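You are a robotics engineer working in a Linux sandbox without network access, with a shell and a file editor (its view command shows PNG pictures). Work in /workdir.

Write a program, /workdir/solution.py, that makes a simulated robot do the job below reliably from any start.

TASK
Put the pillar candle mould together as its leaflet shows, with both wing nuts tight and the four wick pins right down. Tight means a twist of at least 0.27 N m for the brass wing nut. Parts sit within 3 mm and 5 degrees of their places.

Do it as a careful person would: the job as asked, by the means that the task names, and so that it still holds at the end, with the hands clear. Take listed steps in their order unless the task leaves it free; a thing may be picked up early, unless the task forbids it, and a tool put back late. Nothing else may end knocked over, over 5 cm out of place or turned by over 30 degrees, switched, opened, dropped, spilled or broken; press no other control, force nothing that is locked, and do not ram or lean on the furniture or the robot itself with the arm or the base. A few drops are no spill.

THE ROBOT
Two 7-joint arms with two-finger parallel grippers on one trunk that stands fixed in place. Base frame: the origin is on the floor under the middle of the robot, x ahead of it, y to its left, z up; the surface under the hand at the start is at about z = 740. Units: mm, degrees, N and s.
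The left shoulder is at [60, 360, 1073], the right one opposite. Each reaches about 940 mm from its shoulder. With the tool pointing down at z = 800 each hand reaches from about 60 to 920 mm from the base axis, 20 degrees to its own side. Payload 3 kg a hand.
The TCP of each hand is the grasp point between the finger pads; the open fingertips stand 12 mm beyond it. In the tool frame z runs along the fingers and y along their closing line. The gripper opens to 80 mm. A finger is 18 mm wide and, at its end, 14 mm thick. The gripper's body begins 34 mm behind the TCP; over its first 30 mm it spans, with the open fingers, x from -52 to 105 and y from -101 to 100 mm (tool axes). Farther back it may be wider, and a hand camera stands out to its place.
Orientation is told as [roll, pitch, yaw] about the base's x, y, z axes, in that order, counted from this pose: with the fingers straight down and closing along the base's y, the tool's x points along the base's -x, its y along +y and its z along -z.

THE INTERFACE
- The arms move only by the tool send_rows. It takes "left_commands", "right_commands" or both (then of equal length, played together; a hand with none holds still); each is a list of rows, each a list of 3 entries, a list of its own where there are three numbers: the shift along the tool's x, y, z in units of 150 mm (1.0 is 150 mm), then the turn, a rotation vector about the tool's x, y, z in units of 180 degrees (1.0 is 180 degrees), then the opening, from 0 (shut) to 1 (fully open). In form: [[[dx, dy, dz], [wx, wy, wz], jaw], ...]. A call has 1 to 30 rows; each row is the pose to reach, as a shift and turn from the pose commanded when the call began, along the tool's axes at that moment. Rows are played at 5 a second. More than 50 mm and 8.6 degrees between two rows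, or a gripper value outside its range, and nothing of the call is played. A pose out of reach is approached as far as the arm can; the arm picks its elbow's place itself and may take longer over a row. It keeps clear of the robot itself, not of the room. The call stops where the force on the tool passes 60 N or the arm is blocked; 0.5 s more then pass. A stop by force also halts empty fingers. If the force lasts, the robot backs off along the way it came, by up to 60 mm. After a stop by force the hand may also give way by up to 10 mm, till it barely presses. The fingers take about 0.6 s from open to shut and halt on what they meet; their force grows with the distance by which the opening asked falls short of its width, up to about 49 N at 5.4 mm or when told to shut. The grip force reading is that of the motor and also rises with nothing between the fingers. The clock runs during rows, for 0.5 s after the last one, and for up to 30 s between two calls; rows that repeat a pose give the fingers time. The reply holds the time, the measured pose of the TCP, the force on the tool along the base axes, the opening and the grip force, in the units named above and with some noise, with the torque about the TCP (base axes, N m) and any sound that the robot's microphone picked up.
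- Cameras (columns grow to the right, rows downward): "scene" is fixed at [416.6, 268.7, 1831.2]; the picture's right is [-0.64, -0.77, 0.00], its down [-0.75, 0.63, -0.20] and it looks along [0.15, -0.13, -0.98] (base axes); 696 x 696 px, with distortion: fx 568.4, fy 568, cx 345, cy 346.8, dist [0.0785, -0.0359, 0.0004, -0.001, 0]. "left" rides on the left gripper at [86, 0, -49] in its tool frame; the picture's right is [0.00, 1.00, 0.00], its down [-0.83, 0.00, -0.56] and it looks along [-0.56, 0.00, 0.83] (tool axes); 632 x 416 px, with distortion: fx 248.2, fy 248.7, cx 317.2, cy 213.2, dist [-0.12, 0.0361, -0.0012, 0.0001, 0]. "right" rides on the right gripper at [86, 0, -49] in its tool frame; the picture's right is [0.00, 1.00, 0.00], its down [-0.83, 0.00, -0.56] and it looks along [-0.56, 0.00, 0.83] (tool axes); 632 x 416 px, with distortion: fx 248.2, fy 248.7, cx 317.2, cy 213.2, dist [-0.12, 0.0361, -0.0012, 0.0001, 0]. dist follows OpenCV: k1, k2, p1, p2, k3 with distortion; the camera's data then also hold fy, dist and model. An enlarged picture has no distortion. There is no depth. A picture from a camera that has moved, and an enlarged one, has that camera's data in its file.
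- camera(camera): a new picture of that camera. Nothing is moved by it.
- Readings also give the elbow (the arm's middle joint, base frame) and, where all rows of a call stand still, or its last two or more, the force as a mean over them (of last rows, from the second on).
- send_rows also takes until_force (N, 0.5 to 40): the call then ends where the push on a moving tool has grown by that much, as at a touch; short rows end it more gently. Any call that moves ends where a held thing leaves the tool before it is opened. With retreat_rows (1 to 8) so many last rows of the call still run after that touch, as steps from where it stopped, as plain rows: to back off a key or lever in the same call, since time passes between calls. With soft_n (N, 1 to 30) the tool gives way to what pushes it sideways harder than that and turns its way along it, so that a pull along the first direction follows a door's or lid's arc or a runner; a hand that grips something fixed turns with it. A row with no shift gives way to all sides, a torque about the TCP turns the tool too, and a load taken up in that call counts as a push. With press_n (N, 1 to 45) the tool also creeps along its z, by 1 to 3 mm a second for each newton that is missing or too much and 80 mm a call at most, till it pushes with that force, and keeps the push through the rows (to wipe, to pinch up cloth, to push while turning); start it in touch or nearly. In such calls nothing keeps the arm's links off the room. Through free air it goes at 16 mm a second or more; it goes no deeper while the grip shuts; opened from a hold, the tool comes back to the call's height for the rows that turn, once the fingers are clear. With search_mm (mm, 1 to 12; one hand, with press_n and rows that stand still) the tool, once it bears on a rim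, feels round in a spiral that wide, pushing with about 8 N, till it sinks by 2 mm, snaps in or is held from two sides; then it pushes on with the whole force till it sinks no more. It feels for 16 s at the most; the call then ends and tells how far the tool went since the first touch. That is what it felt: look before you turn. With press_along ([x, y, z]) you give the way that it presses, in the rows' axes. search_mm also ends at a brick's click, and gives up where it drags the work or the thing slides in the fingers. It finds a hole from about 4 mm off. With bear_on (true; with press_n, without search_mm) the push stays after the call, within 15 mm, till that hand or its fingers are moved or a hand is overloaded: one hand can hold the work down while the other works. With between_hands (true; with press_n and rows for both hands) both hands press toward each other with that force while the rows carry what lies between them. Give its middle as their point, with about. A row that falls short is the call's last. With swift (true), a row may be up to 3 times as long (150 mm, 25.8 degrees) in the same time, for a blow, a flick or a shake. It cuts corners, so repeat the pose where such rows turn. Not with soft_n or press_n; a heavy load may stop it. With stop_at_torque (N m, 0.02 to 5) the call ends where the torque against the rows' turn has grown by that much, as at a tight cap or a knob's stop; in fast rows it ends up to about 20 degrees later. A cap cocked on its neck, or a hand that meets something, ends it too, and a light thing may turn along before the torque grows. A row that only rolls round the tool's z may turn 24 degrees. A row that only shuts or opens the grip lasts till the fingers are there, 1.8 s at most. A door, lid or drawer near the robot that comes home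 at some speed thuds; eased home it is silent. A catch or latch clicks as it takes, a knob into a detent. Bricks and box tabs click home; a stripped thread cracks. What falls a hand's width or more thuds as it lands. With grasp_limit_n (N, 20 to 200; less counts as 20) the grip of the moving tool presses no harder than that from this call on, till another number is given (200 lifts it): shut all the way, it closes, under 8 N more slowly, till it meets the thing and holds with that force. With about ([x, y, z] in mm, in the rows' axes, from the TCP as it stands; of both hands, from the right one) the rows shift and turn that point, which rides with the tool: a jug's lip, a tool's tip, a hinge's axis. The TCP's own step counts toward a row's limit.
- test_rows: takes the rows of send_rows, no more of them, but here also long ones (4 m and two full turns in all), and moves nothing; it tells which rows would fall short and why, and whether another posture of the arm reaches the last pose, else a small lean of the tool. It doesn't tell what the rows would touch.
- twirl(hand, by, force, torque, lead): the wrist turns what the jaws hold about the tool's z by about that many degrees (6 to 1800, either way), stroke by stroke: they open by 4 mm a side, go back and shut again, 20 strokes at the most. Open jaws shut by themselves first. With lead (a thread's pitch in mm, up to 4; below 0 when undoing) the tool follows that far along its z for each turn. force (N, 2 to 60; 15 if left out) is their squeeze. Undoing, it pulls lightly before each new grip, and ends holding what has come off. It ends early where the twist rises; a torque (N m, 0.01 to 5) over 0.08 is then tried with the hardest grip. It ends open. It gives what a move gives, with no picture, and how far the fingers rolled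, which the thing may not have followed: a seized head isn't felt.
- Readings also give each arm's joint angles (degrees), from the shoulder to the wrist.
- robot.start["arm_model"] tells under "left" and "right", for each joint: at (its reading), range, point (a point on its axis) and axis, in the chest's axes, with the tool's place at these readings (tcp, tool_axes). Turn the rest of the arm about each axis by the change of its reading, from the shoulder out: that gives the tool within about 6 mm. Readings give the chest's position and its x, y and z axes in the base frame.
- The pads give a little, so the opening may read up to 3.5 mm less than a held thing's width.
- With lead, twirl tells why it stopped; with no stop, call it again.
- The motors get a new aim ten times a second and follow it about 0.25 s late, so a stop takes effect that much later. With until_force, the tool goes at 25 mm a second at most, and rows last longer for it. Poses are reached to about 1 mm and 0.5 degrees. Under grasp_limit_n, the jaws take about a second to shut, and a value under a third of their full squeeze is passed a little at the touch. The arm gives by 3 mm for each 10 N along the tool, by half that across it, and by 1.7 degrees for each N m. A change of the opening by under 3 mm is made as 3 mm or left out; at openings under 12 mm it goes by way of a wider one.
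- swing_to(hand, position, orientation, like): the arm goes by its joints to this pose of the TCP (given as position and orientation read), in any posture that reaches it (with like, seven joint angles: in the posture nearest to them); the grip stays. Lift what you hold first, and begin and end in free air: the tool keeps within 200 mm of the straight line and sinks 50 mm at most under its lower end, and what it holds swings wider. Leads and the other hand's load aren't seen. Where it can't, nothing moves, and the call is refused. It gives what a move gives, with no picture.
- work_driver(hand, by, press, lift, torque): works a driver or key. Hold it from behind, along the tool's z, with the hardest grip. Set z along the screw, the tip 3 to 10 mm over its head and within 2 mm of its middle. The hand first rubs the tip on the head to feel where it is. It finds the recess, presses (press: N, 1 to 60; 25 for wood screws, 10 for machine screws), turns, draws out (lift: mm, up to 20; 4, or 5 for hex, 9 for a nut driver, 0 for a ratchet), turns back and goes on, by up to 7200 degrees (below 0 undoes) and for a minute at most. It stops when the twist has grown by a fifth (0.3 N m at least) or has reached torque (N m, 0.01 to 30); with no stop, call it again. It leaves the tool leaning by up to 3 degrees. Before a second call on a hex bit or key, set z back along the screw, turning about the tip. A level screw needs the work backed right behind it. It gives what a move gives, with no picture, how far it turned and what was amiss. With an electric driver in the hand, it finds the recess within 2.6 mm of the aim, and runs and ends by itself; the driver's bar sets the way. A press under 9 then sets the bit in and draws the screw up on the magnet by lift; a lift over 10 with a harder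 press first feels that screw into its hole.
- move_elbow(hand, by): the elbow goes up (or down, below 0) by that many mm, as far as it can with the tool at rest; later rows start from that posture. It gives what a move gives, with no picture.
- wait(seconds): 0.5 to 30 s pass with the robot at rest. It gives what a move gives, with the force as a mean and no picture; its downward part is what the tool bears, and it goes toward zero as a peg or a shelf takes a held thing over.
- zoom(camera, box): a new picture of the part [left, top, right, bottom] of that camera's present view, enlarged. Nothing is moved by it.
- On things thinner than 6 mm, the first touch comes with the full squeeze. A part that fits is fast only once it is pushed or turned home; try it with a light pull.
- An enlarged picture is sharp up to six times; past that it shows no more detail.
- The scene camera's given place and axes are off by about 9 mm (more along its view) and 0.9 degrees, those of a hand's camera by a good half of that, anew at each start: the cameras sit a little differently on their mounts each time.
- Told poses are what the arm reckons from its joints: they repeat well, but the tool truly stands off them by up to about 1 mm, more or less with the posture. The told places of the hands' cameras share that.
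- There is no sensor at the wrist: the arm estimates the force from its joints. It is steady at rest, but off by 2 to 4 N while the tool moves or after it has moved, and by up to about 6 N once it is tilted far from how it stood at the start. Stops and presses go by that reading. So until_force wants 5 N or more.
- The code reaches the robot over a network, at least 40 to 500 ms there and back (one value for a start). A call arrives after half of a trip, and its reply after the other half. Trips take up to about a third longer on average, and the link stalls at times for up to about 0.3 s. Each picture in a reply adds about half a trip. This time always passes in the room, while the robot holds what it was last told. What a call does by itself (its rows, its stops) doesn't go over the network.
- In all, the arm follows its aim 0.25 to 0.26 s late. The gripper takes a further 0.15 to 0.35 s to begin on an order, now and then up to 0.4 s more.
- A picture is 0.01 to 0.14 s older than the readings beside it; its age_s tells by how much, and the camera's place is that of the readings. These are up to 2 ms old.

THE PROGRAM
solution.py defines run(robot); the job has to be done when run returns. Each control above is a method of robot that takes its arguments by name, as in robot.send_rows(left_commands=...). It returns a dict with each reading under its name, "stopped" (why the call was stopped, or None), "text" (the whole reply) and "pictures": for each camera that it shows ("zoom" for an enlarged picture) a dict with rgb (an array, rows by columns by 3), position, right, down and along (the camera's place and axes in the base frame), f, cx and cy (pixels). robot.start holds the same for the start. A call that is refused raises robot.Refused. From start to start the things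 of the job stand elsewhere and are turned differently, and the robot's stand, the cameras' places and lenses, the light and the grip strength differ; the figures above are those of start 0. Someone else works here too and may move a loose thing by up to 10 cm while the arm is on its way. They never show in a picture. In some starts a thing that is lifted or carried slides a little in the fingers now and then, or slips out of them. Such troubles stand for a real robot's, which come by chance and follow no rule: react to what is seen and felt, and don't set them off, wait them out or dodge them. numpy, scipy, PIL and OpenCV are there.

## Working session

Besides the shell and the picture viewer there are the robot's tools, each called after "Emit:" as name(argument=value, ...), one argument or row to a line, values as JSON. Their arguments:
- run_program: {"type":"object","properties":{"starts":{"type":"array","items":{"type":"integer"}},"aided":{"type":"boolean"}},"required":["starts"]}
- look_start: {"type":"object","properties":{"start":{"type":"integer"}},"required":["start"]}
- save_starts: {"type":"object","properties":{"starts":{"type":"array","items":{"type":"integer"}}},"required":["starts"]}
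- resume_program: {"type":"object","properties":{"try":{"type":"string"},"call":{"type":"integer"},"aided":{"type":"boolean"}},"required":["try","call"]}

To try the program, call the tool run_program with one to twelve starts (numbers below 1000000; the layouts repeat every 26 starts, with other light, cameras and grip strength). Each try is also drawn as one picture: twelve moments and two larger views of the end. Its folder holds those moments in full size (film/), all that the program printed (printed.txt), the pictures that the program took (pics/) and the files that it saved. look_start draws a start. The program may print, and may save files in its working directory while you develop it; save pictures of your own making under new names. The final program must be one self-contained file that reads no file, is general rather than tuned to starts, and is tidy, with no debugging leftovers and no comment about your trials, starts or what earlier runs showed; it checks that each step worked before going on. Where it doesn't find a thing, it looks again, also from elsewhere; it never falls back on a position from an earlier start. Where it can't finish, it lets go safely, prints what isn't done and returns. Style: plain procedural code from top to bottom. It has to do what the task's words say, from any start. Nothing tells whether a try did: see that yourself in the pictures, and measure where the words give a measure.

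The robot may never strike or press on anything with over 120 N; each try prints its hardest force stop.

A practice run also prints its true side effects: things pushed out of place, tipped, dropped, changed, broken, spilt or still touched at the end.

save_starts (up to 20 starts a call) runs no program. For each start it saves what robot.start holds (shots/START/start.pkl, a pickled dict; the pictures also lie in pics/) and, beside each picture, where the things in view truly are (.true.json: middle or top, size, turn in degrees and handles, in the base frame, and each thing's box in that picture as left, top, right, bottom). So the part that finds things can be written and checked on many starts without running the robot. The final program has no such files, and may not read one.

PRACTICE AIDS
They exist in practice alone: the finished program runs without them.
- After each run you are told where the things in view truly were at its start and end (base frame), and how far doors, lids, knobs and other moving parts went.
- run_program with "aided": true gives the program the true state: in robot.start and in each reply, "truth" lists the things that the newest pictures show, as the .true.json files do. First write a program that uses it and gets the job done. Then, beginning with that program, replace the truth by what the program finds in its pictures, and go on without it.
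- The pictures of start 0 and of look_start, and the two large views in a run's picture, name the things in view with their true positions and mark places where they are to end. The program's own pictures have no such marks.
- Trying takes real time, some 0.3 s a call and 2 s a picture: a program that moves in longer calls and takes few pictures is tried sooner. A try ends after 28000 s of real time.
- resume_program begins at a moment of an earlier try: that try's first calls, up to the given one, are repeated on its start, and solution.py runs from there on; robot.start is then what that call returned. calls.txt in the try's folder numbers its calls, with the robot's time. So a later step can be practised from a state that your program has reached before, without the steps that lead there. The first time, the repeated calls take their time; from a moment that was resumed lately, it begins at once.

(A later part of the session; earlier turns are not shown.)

Emit:
run_program(
  starts=[116,142,132,134,135,136,130,131,137,141,144,145],
)

```text
start 116: the program ran to its end; ended at 1863 s after 945 calls; force stops 0; side effects: none; picture: runs/059_start116/film.png
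truly, at the start (base frame, mm): mould stand middle [644.0, 312.0, 801.0], turned -79.0 degrees; red tip plug middle [639.0, 528.0, 756.0], turned -21.0 degrees; mould tube middle [580.0, 603.0, 780.0], turned -174.0 degrees; blue pin guide middle [511.0, 286.0, 752.0], turned -76.0 degrees; wick pin middle [566.0, -34.0, 809.0], turned -89.0 degrees; red tip plug middle [451.0, 551.0, 756.0], turned -95.0 degrees; mould tube middle [444.0, 406.0, 780.0], turned -123.0 degrees; blue pin guide middle [576.0, 104.0, 752.0], turned -125.0 degrees; wick pin middle [608.0, -33.0, 809.0], turned -89.0 degrees; red tip plug middle [880.0, 636.0, 756.0], turned -85.0 degrees; mould tube middle [738.0, 591.0, 780.0], turned 76.0 degrees; blue pin guide middle [487.0, 191.0, 752.0], turned -92.0 degrees; wick pin middle [652.0, -31.0, 809.0], turned -89.0 degrees; red tip plug middle [544.0, 509.0, 756.0], turned 159.0 degrees; mould tube middle [805.0, 591.0, 780.0], turned -81.0 degrees; blue pin guide middle [757.0, 96.0, 752.0], turned 37.0 degrees
truly, at the end (base frame, mm): mould stand middle [626.0, 299.0, 801.0], turned -79.0 degrees; red tip plug middle [631.0, 272.0, 768.0], turned -15.0 degrees; mould tube middle [641.0, 219.0, 805.0], turned -175.0 degrees; blue pin guide middle [642.0, 219.0, 850.0], turned -127.0 degrees; wick pin middle [621.0, 325.0, 816.0], turned -84.0 degrees; red tip plug middle [611.0, 379.0, 768.0], turned -15.0 degrees; mould tube middle [621.0, 326.0, 805.0], turned -128.0 degrees; blue pin guide middle [632.0, 273.0, 850.0], turned -126.0 degrees; wick pin middle [642.0, 219.0, 816.0], turned -136.0 degrees; red tip plug middle [641.0, 219.0, 768.0], turned 3.0 degrees; mould tube middle [631.0, 272.0, 805.0], turned 74.0 degrees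; blue pin guide middle [611.0, 378.0, 850.0], turned -32.0 degrees; wick pin middle [632.0, 273.0, 816.0], turned -88.0 degrees; red tip plug middle [621.0, 326.0, 768.0], turned 166.0 degrees; mould tube middle [612.0, 378.0, 805.0], turned 37.0 degrees; blue pin guide middle [621.0, 325.0, 850.0], turned 36.0 degrees
Setback: the arm stopped on its way: stopped in row 4 (left hand): the held thing left the tool; the commanded pose is now the measured one
Setback: the grip on the tube failed
The mould is put together.

start 142: the program ran to its end; ended at 1775 s after 1034 calls; force stops 0; side effects: none; picture: runs/059_start142/film.png
truly, at the start (base frame, mm): mould stand middle [644.0, 312.0, 801.0], turned -79.0 degrees; red tip plug middle [639.0, 528.0, 756.0], turned -21.0 degrees; mould tube middle [580.0, 603.0, 780.0], turned -174.0 degrees; blue pin guide middle [511.0, 286.0, 752.0], turned -76.0 degrees; wick pin middle [566.0, -34.0, 809.0], turned -89.0 degrees; red tip plug middle [452.0, 551.0, 756.0], turned -95.0 degrees; mould tube middle [444.0, 406.0, 780.0], turned -123.0 degrees; blue pin guide middle [576.0, 104.0, 752.0], turned -125.0 degrees; wick pin middle [608.0, -33.0, 809.0], turned -89.0 degrees; red tip plug middle [880.0, 635.0, 756.0], turned -85.0 degrees; mould tube middle [738.0, 591.0, 780.0], turned 76.0 degrees; blue pin guide middle [487.0, 191.0, 752.0], turned -92.0 degrees; wick pin middle [652.0, -31.0, 809.0], turned -89.0 degrees; red tip plug middle [544.0, 509.0, 756.0], turned 159.0 degrees; mould tube middle [805.0, 591.0, 780.0], turned -81.0 degrees; blue pin guide middle [757.0, 96.0, 752.0], turned 37.0 degrees
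truly, at the end (base frame, mm): mould stand middle [624.0, 294.0, 801.0], turned -76.0 degrees; red tip plug middle [631.0, 268.0, 768.0], turned -10.0 degrees; mould tube middle [632.0, 268.0, 805.0], turned -168.0 degrees; blue pin guide middle [645.0, 215.0, 850.0], turned -122.0 degrees; wick pin middle [645.0, 215.0, 816.0], turned -120.0 degrees; red tip plug middle [605.0, 372.0, 768.0], turned -12.0 degrees; mould tube middle [619.0, 320.0, 805.0], turned -49.0 degrees; blue pin guide middle [632.0, 268.0, 850.0], turned -125.0 degrees; wick pin middle [620.0, 319.0, 816.0], turned -88.0 degrees; red tip plug middle [644.0, 215.0, 768.0], turned 4.0 degrees; mould tube middle [645.0, 215.0, 804.0], turned 95.0 degrees; blue pin guide middle [620.0, 320.0, 850.0], turned -89.0 degrees; wick pin middle [632.0, 268.0, 816.0], turned -86.0 degrees; red tip plug middle [619.0, 320.0, 768.0], turned 145.0 degrees; mould tube middle [606.0, 372.0, 805.0], turned 61.0 degrees; blue pin guide middle [606.0, 372.0, 850.0], turned 96.0 degrees
Setback: the plug is not where it was
Setback: the plug does not go into its place
Setback: the arm stopped on its way: stopped in row 4 (left hand): the held thing left the tool; the commanded pose is now the measured one
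The mould is put together.

start 132: the program ran to its end; ended at 1450 s after 845 calls; force stops 0; side effects: none; picture: runs/059_start132/film.png
truly, at the start (base frame, mm): mould stand middle [640.0, 181.0, 787.0], turned -88.0 degrees; mould tube middle [609.0, 387.0, 765.0], turned -72.0 degrees; blue pin guide middle [630.0, -53.0, 737.0], turned 120.0 degrees; wick pin middle [745.0, -162.0, 794.0], turned -60.0 degrees; red tip plug middle [443.0, 203.0, 741.0], turned -95.0 degrees; mould tube middle [518.0, 392.0, 765.0], turned -166.0 degrees; blue pin guide middle [486.0, -124.0, 737.0], turned 105.0 degrees; wick pin middle [782.0, -141.0, 794.0], turned -60.0 degrees; red tip plug middle [366.0, 233.0, 741.0], turned 142.0 degrees; mould tube middle [697.0, 381.0, 765.0], turned 75.0 degrees; blue pin guide middle [565.0, 64.0, 737.0], turned 72.0 degrees; wick pin middle [819.0, -117.0, 794.0], turned -60.0 degrees; red tip plug middle [741.0, 490.0, 741.0], turned -40.0 degrees; mould tube middle [814.0, 449.0, 765.0], turned 0.0 degrees; blue pin guide middle [768.0, -10.0, 737.0], turned -173.0 degrees; wick pin middle [859.0, -96.0, 794.0], turned -60.0 degrees
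truly, at the end (base frame, mm): mould stand middle [639.0, 181.0, 787.0], turned -88.0 degrees; red tip plug middle [640.0, 100.0, 753.0], turned 76.0 degrees; mould tube middle [639.0, 153.0, 790.0], turned -75.0 degrees; blue pin guide middle [639.0, 207.0, 835.0], turned 128.0 degrees; wick pin middle [637.0, 262.0, 801.0], turned -36.0 degrees; red tip plug middle [638.0, 207.0, 753.0], turned -72.0 degrees; mould tube middle [639.0, 207.0, 790.0], turned 165.0 degrees; blue pin guide middle [637.0, 261.0, 835.0], turned 163.0 degrees; wick pin middle [639.0, 207.0, 801.0], turned -43.0 degrees; red tip plug middle [637.0, 262.0, 753.0], turned -3.0 degrees; mould tube middle [641.0, 99.0, 790.0], turned 68.0 degrees; blue pin guide middle [642.0, 100.0, 835.0], turned 137.0 degrees; wick pin middle [641.0, 153.0, 801.0], turned 179.0 degrees; red tip plug middle [640.0, 153.0, 753.0], turned -79.0 degrees; mould tube middle [637.0, 262.0, 790.0], turned -34.0 degrees; blue pin guide middle [641.0, 153.0, 835.0], turned 125.0 degrees
The mould is put together.

start 134: the program ran to its end; ended at 1599 s after 846 calls; force stops 0; side effects: none; picture: runs/059_start134/film.png
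truly, at the start (base frame, mm): mould stand middle [679.0, 65.0, 801.0], turned -101.0 degrees; red tip plug middle [697.0, 380.0, 756.0], turned 81.0 degrees; mould tube middle [494.0, 201.0, 780.0], turned 99.0 degrees; blue pin guide middle [564.0, 4.0, 752.0], turned -167.0 degrees; wick pin middle [611.0, -234.0, 809.0], turned -106.0 degrees; red tip plug middle [524.0, 443.0, 756.0], turned -127.0 degrees; mould tube middle [774.0, 329.0, 780.0], turned 51.0 degrees; blue pin guide middle [454.0, -125.0, 752.0], turned -80.0 degrees; wick pin middle [651.0, -245.0, 809.0], turned -106.0 degrees; red tip plug middle [589.0, 270.0, 756.0], turned 11.0 degrees; mould tube middle [451.0, 298.0, 780.0], turned 27.0 degrees; blue pin guide middle [848.0, -195.0, 752.0], turned -124.0 degrees; wick pin middle [694.0, -256.0, 809.0], turned -106.0 degrees; red tip plug middle [845.0, 273.0, 756.0], turned -93.0 degrees; mould tube middle [859.0, 357.0, 780.0], turned 148.0 degrees; blue pin guide middle [774.0, -166.0, 752.0], turned 38.0 degrees
truly, at the end (base frame, mm): mould stand middle [678.0, 65.0, 801.0], turned -101.0 degrees; red tip plug middle [674.0, 39.0, 768.0], turned 81.0 degrees; mould tube middle [674.0, 39.0, 805.0], turned 98.0 degrees; blue pin guide middle [696.0, 144.0, 850.0], turned -106.0 degrees; wick pin middle [696.0, 144.0, 816.0], turned -83.0 degrees; red tip plug middle [695.0, 145.0, 768.0], turned -155.0 degrees; mould tube middle [695.0, 146.0, 805.0], turned 11.0 degrees; blue pin guide middle [685.0, 91.0, 850.0], turned -73.0 degrees; wick pin middle [685.0, 91.0, 816.0], turned -109.0 degrees; red tip plug middle [684.0, 92.0, 768.0], turned 21.0 degrees; mould tube middle [685.0, 92.0, 805.0], turned 24.0 degrees; blue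 pin guide middle [663.0, -14.0, 850.0], turned -70.0 degrees; wick pin middle [675.0, 38.0, 816.0], turned -103.0 degrees; red tip plug middle [662.0, -14.0, 768.0], turned -170.0 degrees; mould tube middle [663.0, -14.0, 805.0], turned 129.0 degrees; blue pin guide middle [675.0, 38.0, 850.0], turned 96.0 degrees
The mould is put together.

start 135: the program ran to its end; ended at 1329 s after 852 calls; force stops 0; side effects: none; picture: runs/059_start135/film.png
truly, at the start (base frame, mm): mould stand middle [609.0, 252.0, 804.0], turned -88.0 degrees; red tip plug middle [395.0, 388.0, 758.0], turned -100.0 degrees; mould tube middle [492.0, 329.0, 782.0], turned 159.0 degrees; blue pin guide middle [332.0, 117.0, 755.0], turned 29.0 degrees; wick pin middle [546.0, -49.0, 811.0], turned -88.0 degrees; red tip plug middle [486.0, 429.0, 758.0], turned -113.0 degrees; mould tube middle [410.0, 582.0, 782.0], turned -115.0 degrees; blue pin guide middle [827.0, 6.0, 755.0], turned -100.0 degrees; wick pin middle [588.0, -48.0, 811.0], turned -88.0 degrees; red tip plug middle [725.0, 510.0, 758.0], turned -2.0 degrees; mould tube middle [816.0, 559.0, 782.0], turned 137.0 degrees; blue pin guide middle [601.0, 65.0, 755.0], turned 11.0 degrees; wick pin middle [632.0, -44.0, 811.0], turned -88.0 degrees; red tip plug middle [620.0, 563.0, 758.0], turned -85.0 degrees; mould tube middle [694.0, 605.0, 782.0], turned 45.0 degrees; blue pin guide middle [507.0, 122.0, 755.0], turned 79.0 degrees
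truly, at the end (base frame, mm): mould stand middle [608.0, 252.0, 804.0], turned -88.0 degrees; red tip plug middle [609.0, 226.0, 770.0], turned 1.0 degrees; mould tube middle [611.0, 170.0, 807.0], turned 110.0 degrees; blue pin guide middle [607.0, 334.0, 853.0], turned 86.0 degrees; wick pin middle [612.0, 171.0, 819.0], turned -77.0 degrees; red tip plug middle [605.0, 334.0, 770.0], turned -107.0 degrees; mould tube middle [608.0, 226.0, 807.0], turned -117.0 degrees; blue pin guide middle [613.0, 172.0, 853.0], turned -25.0 degrees; wick pin middle [610.0, 225.0, 818.0], turned -88.0 degrees; red tip plug middle [610.0, 171.0, 770.0], turned 105.0 degrees; mould tube middle [606.0, 280.0, 807.0], turned 137.0 degrees; blue pin guide middle [610.0, 225.0, 853.0], turned 9.0 degrees; wick pin middle [607.0, 280.0, 819.0], turned -86.0 degrees; red tip plug middle [606.0, 280.0, 770.0], turned -130.0 degrees; mould tube middle [604.0, 334.0, 807.0], turned 32.0 degrees; blue pin guide middle [608.0, 280.0, 853.0], turned 99.0 degrees
Setback: the plug is not where it was
The mould is put together.

start 136: the program ran to its end; ended at 1567 s after 830 calls; force stops 0; side effects: none; picture: runs/059_start136/film.png
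truly, at the start (base frame, mm): mould stand middle [615.0, 132.0, 788.0], turned -90.0 degrees; red tip plug middle [401.0, 61.0, 743.0], turned -107.0 degrees; mould tube middle [530.0, 408.0, 767.0], turned -115.0 degrees; blue pin guide middle [596.0, -133.0, 739.0], turned 17.0 degrees; wick pin middle [638.0, -249.0, 795.0], turned -76.0 degrees; red tip plug middle [873.0, 443.0, 743.0], turned -149.0 degrees; mould tube middle [684.0, 399.0, 767.0], turned -13.0 degrees; blue pin guide middle [524.0, -40.0, 739.0], turned 115.0 degrees; wick pin middle [678.0, -239.0, 795.0], turned -76.0 degrees; red tip plug middle [373.0, 266.0, 743.0], turned -47.0 degrees; mould tube middle [781.0, 246.0, 767.0], turned -35.0 degrees; blue pin guide middle [689.0, -81.0, 739.0], turned 78.0 degrees; wick pin middle [721.0, -226.0, 795.0], turned -76.0 degrees; red tip plug middle [783.0, 420.0, 743.0], turned -122.0 degrees; mould tube middle [478.0, 310.0, 767.0], turned -161.0 degrees; blue pin guide middle [897.0, -219.0, 739.0], turned -131.0 degrees
truly, at the end (base frame, mm): mould stand middle [614.0, 133.0, 788.0], turned -90.0 degrees; red tip plug middle [615.0, 213.0, 755.0], turned -163.0 degrees; mould tube middle [615.0, 160.0, 792.0], turned -114.0 degrees; blue pin guide middle [615.0, 105.0, 837.0], turned 26.0 degrees; wick pin middle [615.0, 213.0, 803.0], turned -126.0 degrees; red tip plug middle [615.0, 51.0, 755.0], turned 33.0 degrees; mould tube middle [614.0, 107.0, 792.0], turned -23.0 degrees; blue pin guide middle [615.0, 159.0, 837.0], turned 122.0 degrees; wick pin middle [615.0, 158.0, 803.0], turned -80.0 degrees; red tip plug middle [614.0, 106.0, 755.0], turned -51.0 degrees; mould tube middle [615.0, 51.0, 792.0], turned -5.0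 degrees; blue pin guide middle [615.0, 213.0, 837.0], turned 144.0 degrees; wick pin middle [615.0, 106.0, 803.0], turned -64.0 degrees; red tip plug middle [615.0, 159.0, 755.0], turned -147.0 degrees; mould tube middle [615.0, 213.0, 792.0], turned -162.0 degrees; blue pin guide middle [615.0, 51.0, 837.0], turned -57.0 degrees
The mould is put together.

start 130: the program ran to its end; ended at 1636 s after 896 calls; force stops 0; side effects: none; picture: runs/059_start130/film.png
truly, at the start (base frame, mm): mould stand middle [670.0, 136.0, 796.0], turned -99.0 degrees; red tip plug middle [702.0, 510.0, 751.0], turned -131.0 degrees; mould tube middle [613.0, 506.0, 775.0], turned 60.0 degrees; blue pin guide middle [836.0, -110.0, 747.0], turned 60.0 degrees; wick pin middle [545.0, -138.0, 803.0], turned -65.0 degrees; red tip plug middle [764.0, 389.0, 751.0], turned 11.0 degrees; mould tube middle [509.0, 323.0, 775.0], turned 128.0 degrees; blue pin guide middle [551.0, 118.0, 747.0], turned 159.0 degrees; wick pin middle [583.0, -120.0, 803.0], turned -65.0 degrees; red tip plug middle [680.0, 358.0, 751.0], turned 70.0 degrees; mould tube middle [398.0, 386.0, 775.0], turned -179.0 degrees; blue pin guide middle [461.0, 66.0, 747.0], turned -54.0 degrees; wick pin middle [622.0, -100.0, 803.0], turned -65.0 degrees; red tip plug middle [842.0, 418.0, 751.0], turned -108.0 degrees; mould tube middle [907.0, 491.0, 775.0], turned 88.0 degrees; blue pin guide middle [586.0, 221.0, 747.0], turned 168.0 degrees
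truly, at the end (base frame, mm): mould stand middle [669.0, 136.0, 796.0], turned -99.0 degrees; red tip plug middle [656.0, 55.0, 763.0], turned 103.0 degrees; mould tube middle [666.0, 110.0, 800.0], turned 116.0 degrees; blue pin guide middle [657.0, 56.0, 845.0], turned 102.0 degrees; wick pin middle [674.0, 162.0, 811.0], turned -52.0 degrees; red tip plug middle [683.0, 216.0, 763.0], turned -73.0 degrees; mould tube middle [682.0, 216.0, 800.0], turned 80.0 degrees; blue pin guide middle [666.0, 109.0, 845.0], turned -165.0 degrees; wick pin middle [683.0, 216.0, 811.0], turned -72.0 degrees; red tip plug middle [674.0, 163.0, 763.0], turned 82.0 degrees; mould tube middle [675.0, 163.0, 800.0], turned 118.0 degrees; blue pin guide middle [675.0, 162.0, 845.0], turned -47.0 degrees; wick pin middle [666.0, 109.0, 811.0], turned -63.0 degrees; red tip plug middle [665.0, 110.0, 763.0], turned -107.0 degrees; mould tube middle [657.0, 55.0, 800.0], turned 6.0 degrees; blue pin guide middle [683.0, 215.0, 845.0], turned -128.0 degrees
Setback: the arm stopped on its way: stopped in row 4 (left hand): the held thing left the tool; the commanded pose is now the measured one
Setback: the arm stopped on its way: stopped in row 5 (left hand): the held thing left the tool; the commanded pose is now the measured one
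The mould is put together.

start 131: the program ran to its end; ended at 1495 s after 903 calls; force stops 0; side effects: none; picture: runs/059_start131/film.png
truly, at the start (base frame, mm): mould stand middle [649.0, 65.0, 795.0], turned -94.0 degrees; red tip plug middle [519.0, 1.0, 749.0], turned -25.0 degrees; mould tube middle [551.0, 441.0, 773.0], turned 123.0 degrees; blue pin guide middle [519.0, -144.0, 746.0], turned 104.0 degrees; wick pin middle [595.0, -163.0, 802.0], turned -87.0 degrees; red tip plug middle [613.0, 299.0, 749.0], turned 154.0 degrees; mould tube middle [369.0, 282.0, 773.0], turned 12.0 degrees; blue pin guide middle [460.0, 221.0, 746.0], turned 20.0 degrees; wick pin middle [637.0, -161.0, 802.0], turned -87.0 degrees; red tip plug middle [452.0, 344.0, 749.0], turned -96.0 degrees; mould tube middle [737.0, 335.0, 773.0], turned 136.0 degrees; blue pin guide middle [856.0, -197.0, 746.0], turned 101.0 degrees; wick pin middle [681.0, -156.0, 802.0], turned -87.0 degrees; red tip plug middle [915.0, 386.0, 749.0], turned -30.0 degrees; mould tube middle [691.0, 415.0, 773.0], turned 8.0 degrees; blue pin guide middle [759.0, -238.0, 746.0], turned 29.0 degrees
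truly, at the end (base frame, mm): mould stand middle [648.0, 65.0, 795.0], turned -94.0 degrees; red tip plug middle [655.0, 146.0, 761.0], turned -98.0 degrees; mould tube middle [651.0, 91.0, 798.0], turned 123.0 degrees; blue pin guide middle [651.0, 91.0, 844.0], turned 57.0 degrees; wick pin middle [651.0, 91.0, 809.0], turned -75.0 degrees; red tip plug middle [647.0, 37.0, 761.0], turned 152.0 degrees; mould tube middle [643.0, -17.0, 798.0], turned 67.0 degrees; blue pin guide middle [656.0, 145.0, 844.0], turned 36.0 degrees; wick pin middle [656.0, 145.0, 809.0], turned -83.0 degrees; red tip plug middle [651.0, 91.0, 761.0], turned -115.0 degrees; mould tube middle [646.0, 37.0, 798.0], turned 131.0 degrees; blue pin guide middle [643.0, -16.0, 844.0], turned 155.0 degrees; wick pin middle [648.0, 37.0, 809.0], turned -86.0 degrees; red tip plug middle [643.0, -17.0, 761.0], turned 64.0 degrees; mould tube middle [655.0, 145.0, 798.0], turned 12.0 degrees; blue pin guide middle [648.0, 37.0, 844.0], turned 99.0 degrees
Setback: the nut is not seen on its rod
The mould is put together.

start 137: the program ran to its end; ended at 1503 s after 831 calls; force stops 0; side effects: none; picture: runs/059_start137/film.png
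truly, at the start (base frame, mm): mould stand middle [649.0, 128.0, 802.0], turned -93.0 degrees; red tip plug middle [767.0, 327.0, 756.0], turned -128.0 degrees; mould tube middle [915.0, 372.0, 780.0], turned -44.0 degrees; blue pin guide middle [544.0, -55.0, 752.0], turned 178.0 degrees; wick pin middle [665.0, -153.0, 809.0], turned -127.0 degrees; red tip plug middle [519.0, 121.0, 756.0], turned -80.0 degrees; mould tube middle [659.0, 455.0, 780.0], turned 138.0 degrees; blue pin guide middle [592.0, -165.0, 752.0], turned -16.0 degrees; wick pin middle [698.0, -178.0, 809.0], turned -127.0 degrees; red tip plug middle [575.0, 304.0, 756.0], turned 176.0 degrees; mould tube middle [482.0, 403.0, 780.0], turned -89.0 degrees; blue pin guide middle [422.0, -39.0, 752.0], turned -160.0 degrees; wick pin middle [735.0, -203.0, 809.0], turned -127.0 degrees; red tip plug middle [553.0, 475.0, 756.0], turned 2.0 degrees; mould tube middle [822.0, 410.0, 780.0], turned 108.0 degrees; blue pin guide middle [497.0, -137.0, 752.0], turned -143.0 degrees
truly, at the end (base frame, mm): mould stand middle [648.0, 128.0, 802.0], turned -93.0 degrees; red tip plug middle [653.0, 210.0, 768.0], turned 107.0 degrees; mould tube middle [643.0, 47.0, 805.0], turned -92.0 degrees; blue pin guide middle [648.0, 101.0, 850.0], turned 175.0 degrees; wick pin middle [653.0, 210.0, 816.0], turned -125.0 degrees; red tip plug middle [649.0, 156.0, 768.0], turned -80.0 degrees; mould tube middle [646.0, 102.0, 805.0], turned 133.0 degrees; blue pin guide middle [644.0, 48.0, 850.0], turned 8.0 degrees; wick pin middle [650.0, 156.0, 816.0], turned -124.0 degrees; red tip plug middle [643.0, 47.0, 768.0], turned -34.0 degrees; mould tube middle [653.0, 210.0, 805.0], turned -149.0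 degrees; blue pin guide middle [650.0, 156.0, 850.0], turned -162.0 degrees; wick pin middle [648.0, 101.0, 816.0], turned -122.0 degrees; red tip plug middle [647.0, 102.0, 768.0], turned 26.0 degrees; mould tube middle [650.0, 155.0, 805.0], turned 106.0 degrees; blue pin guide middle [654.0, 209.0, 851.0], turned 155.0 degrees
The mould is put together.

start 141: the program ran to its end; ended at 1643 s after 862 calls; force stops 0; side effects: none; picture: runs/059_start141/film.png
truly, at the start (base frame, mm): mould stand middle [690.0, 191.0, 791.0], turned -87.0 degrees; red tip plug middle [571.0, 230.0, 745.0], turned 149.0 degrees; mould tube middle [582.0, 429.0, 769.0], turned 40.0 degrees; blue pin guide middle [864.0, -30.0, 742.0], turned 110.0 degrees; wick pin middle [632.0, -77.0, 798.0], turned -80.0 degrees; red tip plug middle [412.0, 379.0, 745.0], turned 7.0 degrees; mould tube middle [805.0, 499.0, 769.0], turned 162.0 degrees; blue pin guide middle [746.0, 10.0, 742.0], turned 179.0 degrees; wick pin middle [673.0, -70.0, 798.0], turned -80.0 degrees; red tip plug middle [579.0, 342.0, 745.0], turned -27.0 degrees; mould tube middle [605.0, 504.0, 769.0], turned 160.0 degrees; blue pin guide middle [553.0, -126.0, 742.0], turned 44.0 degrees; wick pin middle [716.0, -61.0, 798.0], turned -80.0 degrees; red tip plug middle [832.0, 412.0, 745.0], turned -116.0 degrees; mould tube middle [765.0, 342.0, 769.0], turned 175.0 degrees; blue pin guide middle [837.0, -133.0, 742.0], turned 164.0 degrees
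truly, at the end (base frame, mm): mould stand middle [689.0, 191.0, 791.0], turned -87.0 degrees; red tip plug middle [685.0, 272.0, 757.0], turned 52.0 degrees; mould tube middle [692.0, 164.0, 794.0], turned 40.0 degrees; blue pin guide middle [694.0, 110.0, 840.0], turned 176.0 degrees; wick pin middle [691.0, 163.0, 805.0], turned -83.0 degrees; red tip plug middle [688.0, 218.0, 757.0], turned 7.0 degrees; mould tube middle [685.0, 273.0, 794.0], turned 106.0 degrees; blue pin guide middle [689.0, 217.0, 840.0], turned 177.0 degrees; wick pin middle [689.0, 217.0, 806.0], turned -81.0 degrees; red tip plug middle [691.0, 164.0, 757.0], turned -2.0 degrees; mould tube middle [689.0, 218.0, 794.0], turned 161.0 degrees; blue pin guide middle [686.0, 272.0, 840.0], turned -23.0 degrees; wick pin middle [686.0, 271.0, 806.0], turned -74.0 degrees; red tip plug middle [694.0, 111.0, 757.0], turned 80.0 degrees; mould tube middle [695.0, 111.0, 794.0], turned 180.0 degrees; blue pin guide middle [691.0, 163.0, 840.0], turned 88.0 degrees
The mould is put together.

start 144: the program ran to its end; ended at 1461 s after 843 calls; force stops 0; side effects: none; picture: runs/059_start144/film.png
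truly, at the start (base frame, mm): mould stand middle [672.0, 190.0, 788.0], turned -94.0 degrees; red tip plug middle [497.0, 286.0, 742.0], turned 43.0 degrees; mould tube middle [628.0, 424.0, 766.0], turned 104.0 degrees; blue pin guide middle [563.0, 93.0, 739.0], turned 162.0 degrees; wick pin middle [682.0, -93.0, 795.0], turned -105.0 degrees; red tip plug middle [507.0, 391.0, 742.0], turned -120.0 degrees; mould tube middle [793.0, 380.0, 766.0], turned -137.0 degrees; blue pin guide middle [479.0, 127.0, 739.0], turned 19.0 degrees; wick pin middle [722.0, -104.0, 795.0], turned -105.0 degrees; red tip plug middle [750.0, 478.0, 742.0], turned -14.0 degrees; mould tube middle [951.0, 448.0, 766.0], turned -178.0 degrees; blue pin guide middle [669.0, -21.0, 739.0], turned -135.0 degrees; wick pin middle [765.0, -114.0, 795.0], turned -105.0 degrees; red tip plug middle [828.0, 458.0, 742.0], turned 112.0 degrees; mould tube middle [436.0, 382.0, 766.0], turned 92.0 degrees; blue pin guide middle [564.0, -145.0, 739.0], turned 122.0 degrees
truly, at the end (base frame, mm): mould stand middle [672.0, 190.0, 788.0], turned -94.0 degrees; red tip plug middle [674.0, 218.0, 754.0], turned 40.0 degrees; mould tube middle [671.0, 163.0, 791.0], turned 104.0 degrees; blue pin guide middle [675.0, 216.0, 837.0], turned -163.0 degrees; wick pin middle [677.0, 271.0, 803.0], turned -97.0 degrees; red tip plug middle [667.0, 108.0, 754.0], turned -24.0 degrees; mould tube middle [678.0, 271.0, 791.0], turned -102.0 degrees; blue pin guide middle [678.0, 271.0, 837.0], turned 84.0 degrees; wick pin middle [675.0, 217.0, 803.0], turned -106.0 degrees; red tip plug middle [678.0, 271.0, 754.0], turned -112.0 degrees; mould tube middle [666.0, 108.0, 791.0], turned 114.0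 degrees; blue pin guide middle [668.0, 108.0, 837.0], turned -134.0 degrees; wick pin middle [670.0, 163.0, 803.0], turned -105.0 degrees; red tip plug middle [670.0, 164.0, 754.0], turned 110.0 degrees; mould tube middle [675.0, 218.0, 791.0], turned 80.0 degrees; blue pin guide middle [671.0, 163.0, 837.0], turned 141.0 degrees
The mould is put together.

start 145: the program ran to its end; ended at 2053 s after 1233 calls; force stops 0; side effects: none; picture: runs/059_start145/film.png
truly, at the start (base frame, mm): mould stand middle [640.0, 146.0, 806.0], turned -92.0 degrees; red tip plug middle [401.0, 309.0, 760.0], turned 0.0 degrees; mould tube middle [487.0, 266.0, 784.0], turned 120.0 degrees; blue pin guide middle [889.0, -137.0, 756.0], turned -84.0 degrees; wick pin middle [681.0, -147.0, 813.0], turned -86.0 degrees; red tip plug middle [608.0, 347.0, 760.0], turned 141.0 degrees; mould tube middle [615.0, 428.0, 784.0], turned -35.0 degrees; blue pin guide middle [419.0, 206.0, 756.0], turned -77.0 degrees; wick pin middle [723.0, -145.0, 813.0], turned -86.0 degrees; red tip plug middle [941.0, 421.0, 760.0], turned -152.0 degrees; mould tube middle [714.0, 443.0, 784.0], turned -99.0 degrees; blue pin guide middle [489.0, 40.0, 756.0], turned -152.0 degrees; wick pin middle [767.0, -140.0, 813.0], turned -86.0 degrees; red tip plug middle [706.0, 352.0, 760.0], turned 45.0 degrees; mould tube middle [814.0, 417.0, 784.0], turned -87.0 degrees; blue pin guide middle [590.0, -157.0, 756.0], turned -10.0 degrees
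truly, at the end (base frame, mm): mould stand middle [639.0, 148.0, 806.0], turned -92.0 degrees; red tip plug middle [642.0, 228.0, 772.0], turned 53.0 degrees; mould tube middle [640.0, 174.0, 809.0], turned 118.0 degrees; blue pin guide middle [638.0, 67.0, 854.0], turned 58.0 degrees; wick pin middle [643.0, 229.0, 820.0], turned -72.0 degrees; red tip plug middle [641.0, 175.0, 772.0], turned 127.0 degrees; mould tube middle [638.0, 67.0, 809.0], turned -146.0 degrees; blue pin guide middle [642.0, 175.0, 854.0], turned -75.0 degrees; wick pin middle [642.0, 175.0, 820.0], turned -82.0 degrees; red tip plug middle [637.0, 67.0, 772.0], turned 108.0 degrees; mould tube middle [639.0, 120.0, 809.0], turned -96.0 degrees; blue pin guide middle [643.0, 229.0, 854.0], turned -88.0 degrees; wick pin middle [638.0, 120.0, 820.0], turned -73.0 degrees; red tip plug middle [638.0, 120.0, 772.0], turned 23.0 degrees; mould tube middle [642.0, 228.0, 809.0], turned -44.0 degrees; blue pin guide middle [639.0, 120.0, 854.0], turned 14.0 degrees
Setback: the arm stopped on its way: stopped in row 13 (left hand): the held thing left the tool; the commanded pose is now the measured one
Setback: the arm stopped on its way: stopped in row 7 (left hand): the held thing left the tool; the commanded pose is now the measured one
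Setback: the arm stopped on its way: stopped in row 7 (left hand): the held thing left the tool; the commanded pose is now the measured one
Setback: the arm stopped on its way: stopped in row 6 (left hand): the held thing left the tool; the commanded pose is now the measured one
Setback: there is no room to grip the guide
The mould is put together.
```

```bash
cd /workdir; ls runs/059_start131 runs/059_start131/film | head -50; grep -l -E "leant on|passed its|crack" runs/059_*/* 2>/dev/null; cat dev/fm.py; head -5 runs/059_start131/calls.txt; cp solution.py dev/final_059.py
```

```text
runs/059_start131:
calls.txt
film
film.png
pics
printed.txt
solution.py

runs/059_start131/film:
00_0s.png
01_52s.png
02_101s.png
03_169s.png
04_237s.png
05_373s.png
06_516s.png
07_744s.png
08_873s.png
09_1075s.png
10_1260s.png
11_1495s.png
# fm.py scale cols run:view ... : overlays from several runs
exec(open('/workdir/dev/off.py').read())
import sys
ims=[]
for a in sys.argv[3:]:
    if ':' in a: r,a=a.split(':'); d=f'/workdir/runs/{r}/'
    v=loadv(d+f'v{int(a):03d}.pkl'); im=v.rgb.copy()
    for f in sorted(glob.glob(d+f'f{int(a):03d}_*')):
        name,guess,spread,reach,bl,axes,pose,q,*sh=pickle.load(open(f,'rb'))
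        overlay(v,sh[0],pose,bl,im,(255,0,255) if q>0.6 else (255,255,0))
    cv2.putText(im,f'{r[-2:]}:{a}',(5,25),0,0.8,(255,255,255),2); ims.append(im)
show(ims,int(sys.argv[2]),float(sys.argv[1]))
1 2.4 s send_rows
2 3.6 s send_rows
3 3.7 s camera
4 6.0 s send_rows
5 6.1 s camera
```

View /workdir/runs/059_start131/film.png

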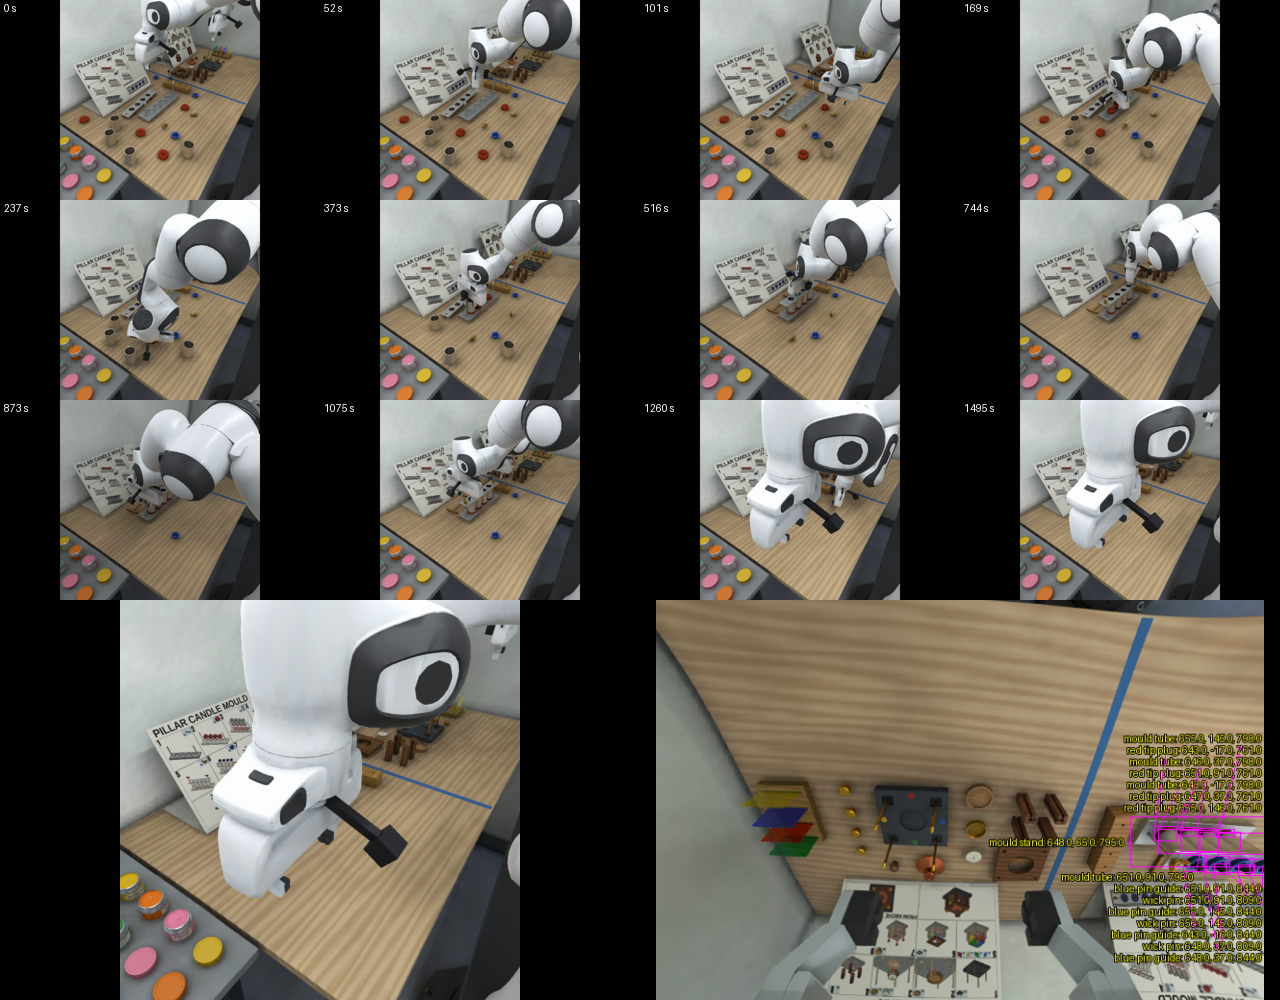

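```bash
cd /workdir; ls runs/059_start131/pics | tail -6; ls runs/059_start131/pics | wc -l; cat > dev/ends.py <<'EOF'
import sys,glob,cv2,numpy as np
run=sys.argv[1]; k=int(sys.argv[2]) if len(sys.argv)>2 else 1
ims=[]
for d in sorted(glob.glob(f'/workdir/runs/{run}_start*')):
    p=sorted(glob.glob(d+'/pics/*zoom.png'),key=lambda f:int(f.split('/')[-1].split('_')[0]))
    im=cv2.imread(p[-k]); im=cv2.resize(im,(640,421),interpolation=cv2.INTER_AREA)
    cv2.putText(im,d.split('start')[-1]+' '+p[-k].split('/')[-1],(5,25),0,0.7,(255,255,255),2); ims.append(im)
while len(ims)%3: ims.append(ims[0]*0)
cv2.imwrite('/workdir/dev/m.png',np.vstack([np.hstack(ims[i:i+3]) for i in range(0,len(ims),3)]))
EOF
python3 dev/ends.py 059
```

```text
943_zoom.json
943_zoom.png
953_zoom.json
953_zoom.png
956_zoom.json
956_zoom.png
314
```

View /workdir/dev/m.png

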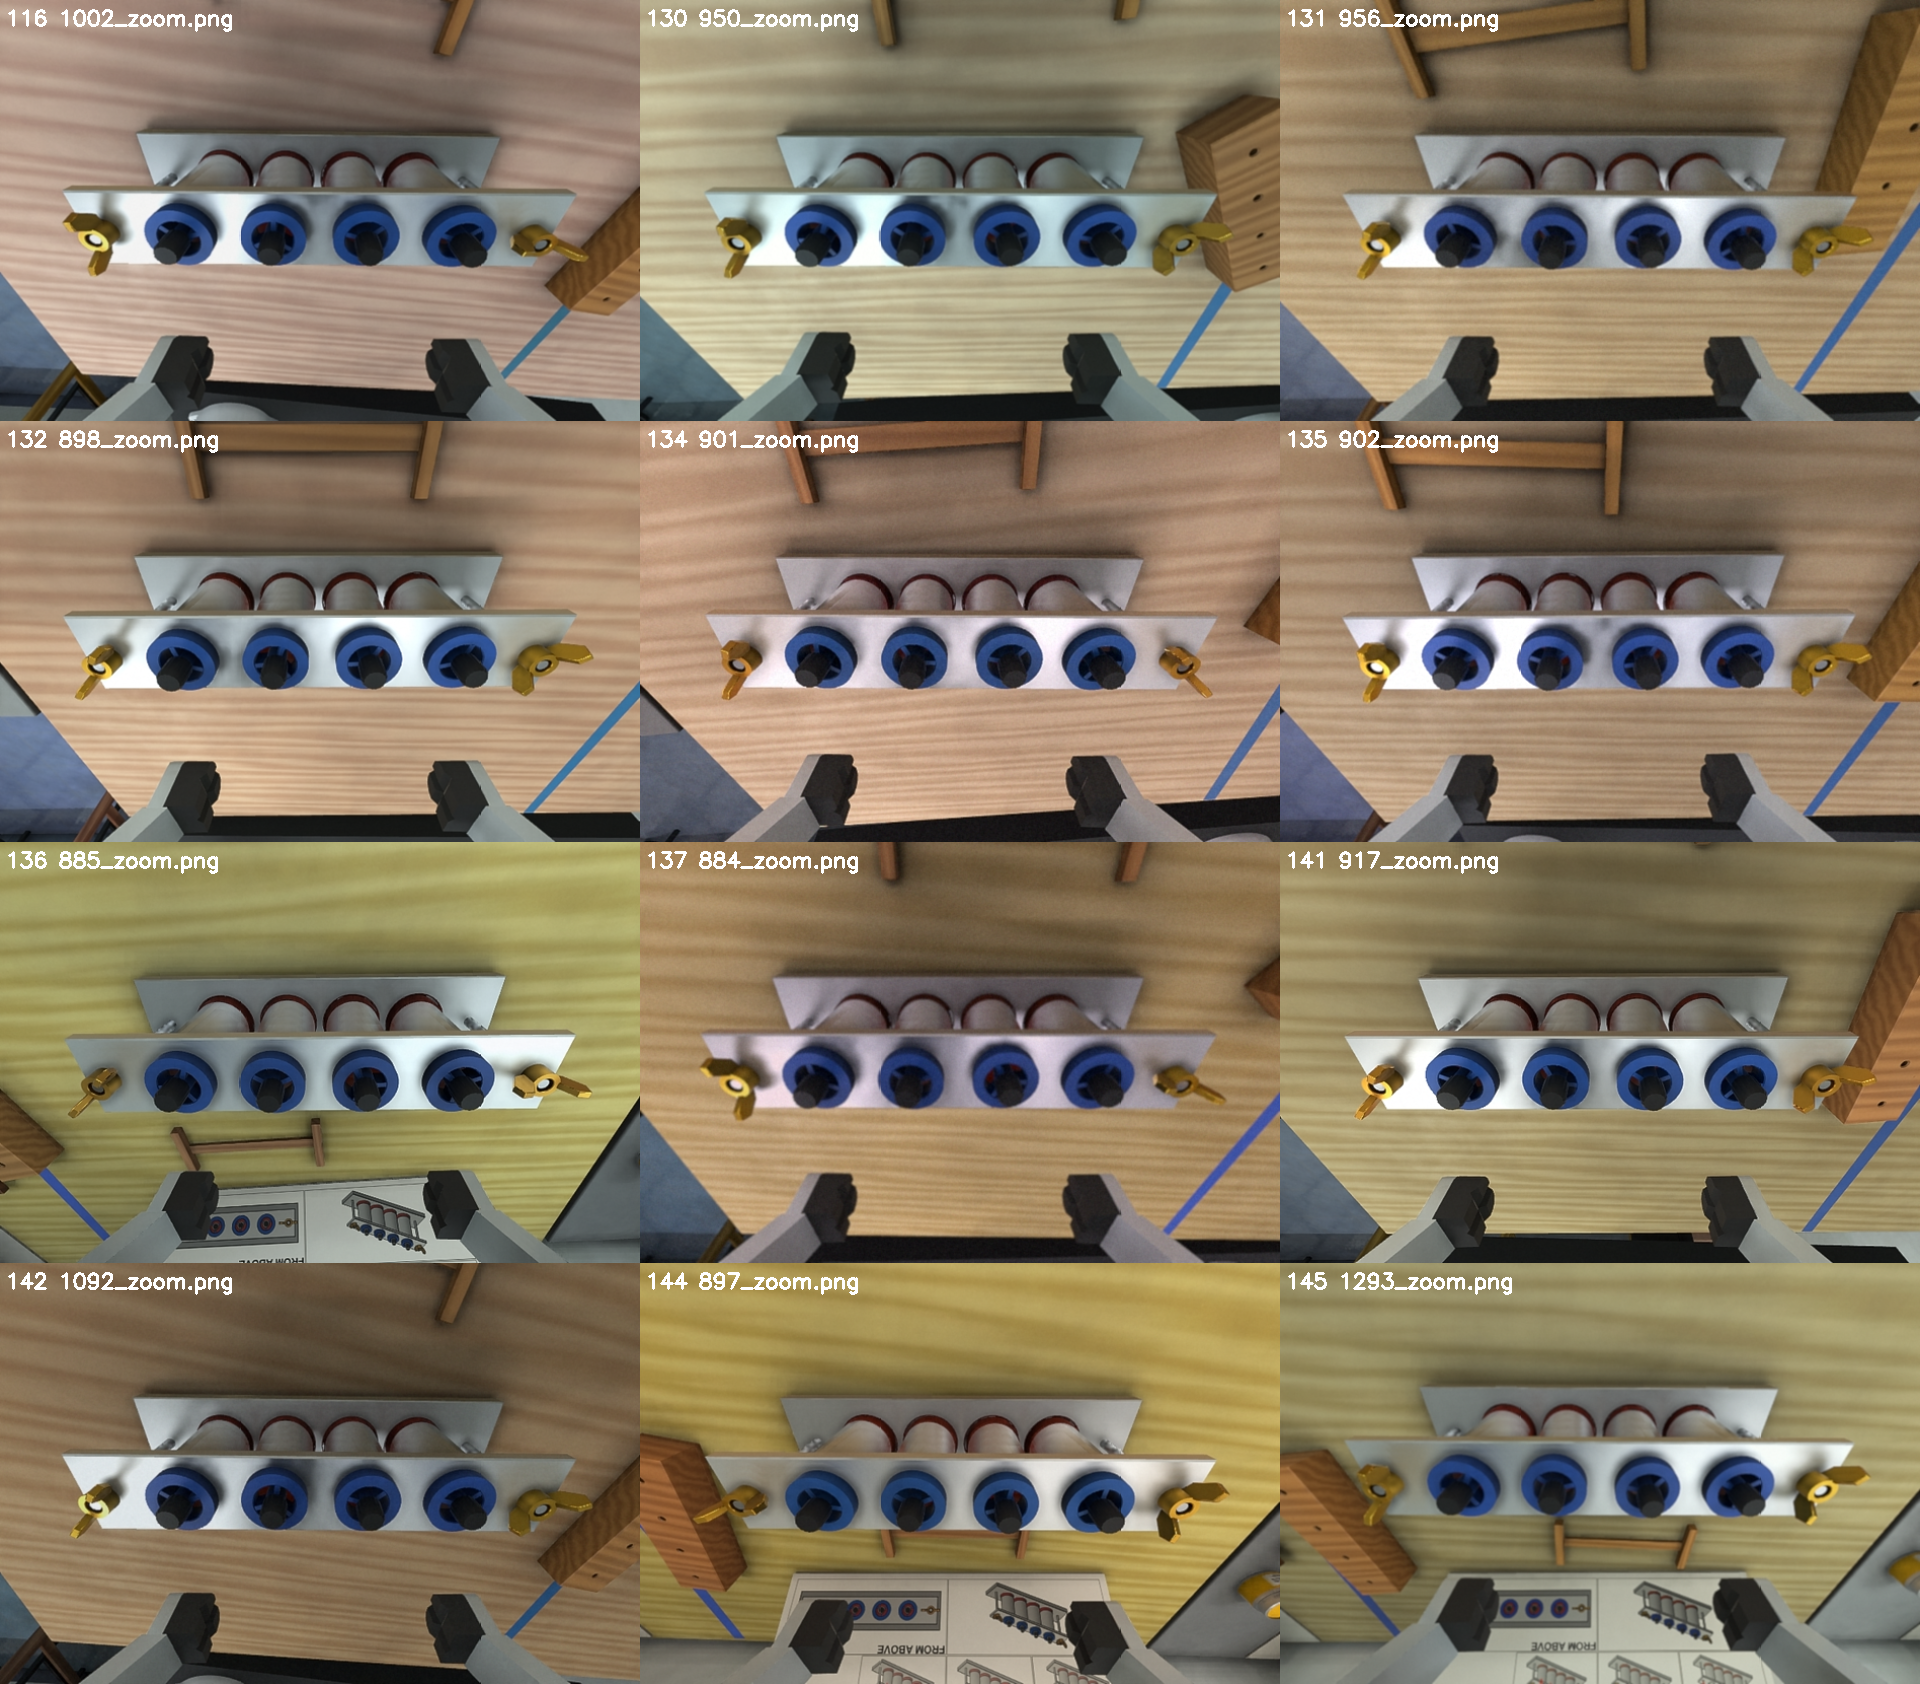

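```bash
cd /workdir; for s in 131 142 145; do echo == $s; cat runs/059_start$s/printed.txt | cut -c1-120; ls runs/059_start$s/pics | grep -E '_(left|right).png' | sort -n | tr '\n' ' '; echo; done
```

```text
== 131
Setback: the nut is not seen on its rod
The mould is put together.
000_left.png 000_right.png 003_left.png 006_left.png 008_left.png 010_left.png 013_left.png 018_left.png 023_left.png 028_left.png 032_left.png 045_left.png 052_left.png 061_right.png 067_right.png 609_left.png 611_left.png 613_left.png 615_left.png 617_left.png 
== 142
Setback: the plug is not where it was
Setback: the plug does not go into its place
Setback: the arm stopped on its way: stopped in row 4 (left hand): the held thing left the tool; the commanded pose is n
The mould is put together.
000_left.png 000_right.png 004_left.png 006_left.png 008_left.png 011_left.png 013_left.png 018_left.png 023_left.png 028_left.png 033_left.png 046_left.png 054_left.png 065_right.png 072_right.png 143_left.png 145_left.png 147_left.png 149_left.png 152_left.png 231_left.png 233_left.png 235_left.png 237_left.png 239_left.png 398_left.png 400_left.png 402_left.png 404_left.png 406_left.png 
== 145
Setback: the arm stopped on its way: stopped in row 13 (left hand): the held thing left the tool; the commanded pose is 
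Setback: the arm stopped on its way: stopped in row 7 (left hand): the held thing left the tool; the commanded pose is n
Setback: the arm stopped on its way: stopped in row 7 (left hand): the held thing left the tool; the commanded pose is n
Setback: the arm stopped on its way: stopped in row 6 (left hand): the held thing left the tool; the commanded pose is n
Setback: there is no room to grip the guide
The mould is put together.
000_left.png 000_right.png 003_left.png 006_left.png 008_left.png 010_left.png 013_left.png 018_left.png 023_left.png 028_left.png 032_left.png 045_left.png 052_left.png 061_right.png 067_right.png 276_left.png 278_left.png 280_left.png 282_left.png 284_left.png 293_left.png 295_left.png 297_left.png 299_left.png 301_left.png 327_left.png 329_left.png 331_left.png 333_left.png 335_left.png 394_left.png 396_left.png 398_left.png 400_left.png 402_left.png 410_left.png 412_left.png 414_left.png 416_left.png 418_left.png 595_left.png 597_left.png 599_left.png 601_left.png 603_left.png 611_left.png 613_left.png 615_left.png 617_left.png 619_left.png 677_left.png 679_left.png 681_left.png 683_left.png 685_left.png 1073_left.png 1075_left.png 1077_left.png 1079_left.png 1081_left.png 
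```

```bash
cd /workdir; cat > dev/pp.py <<'EOF'
import sys,glob,cv2,numpy as np
ims=[]
for a in sys.argv[2:]:
    r,lo,hi=a.split(':')
    for f in sorted(glob.glob(f'/workdir/runs/{r}/pics/*.png'),key=lambda f:int(f.split('/')[-1].split('_')[0])):
        n=int(f.split('/')[-1].split('_')[0])
        if int(lo)<=n<=int(hi):
            im=cv2.resize(cv2.imread(f),(400,263),interpolation=cv2.INTER_AREA)
            cv2.putText(im,r.split('start')[-1]+':'+str(n),(5,20),0,0.6,(255,255,255),2); ims.append(im)
c=int(sys.argv[1])
while len(ims)%c: ims.append(ims[0]*0)
cv2.imwrite('/workdir/dev/m.png',np.vstack([np.hstack(ims[i:i+c]) for i in range(0,len(ims),c)]))
EOF
python3 dev/pp.py 4 059_start131:570:606 059_start142:165:228
```

```text
(no output)
```

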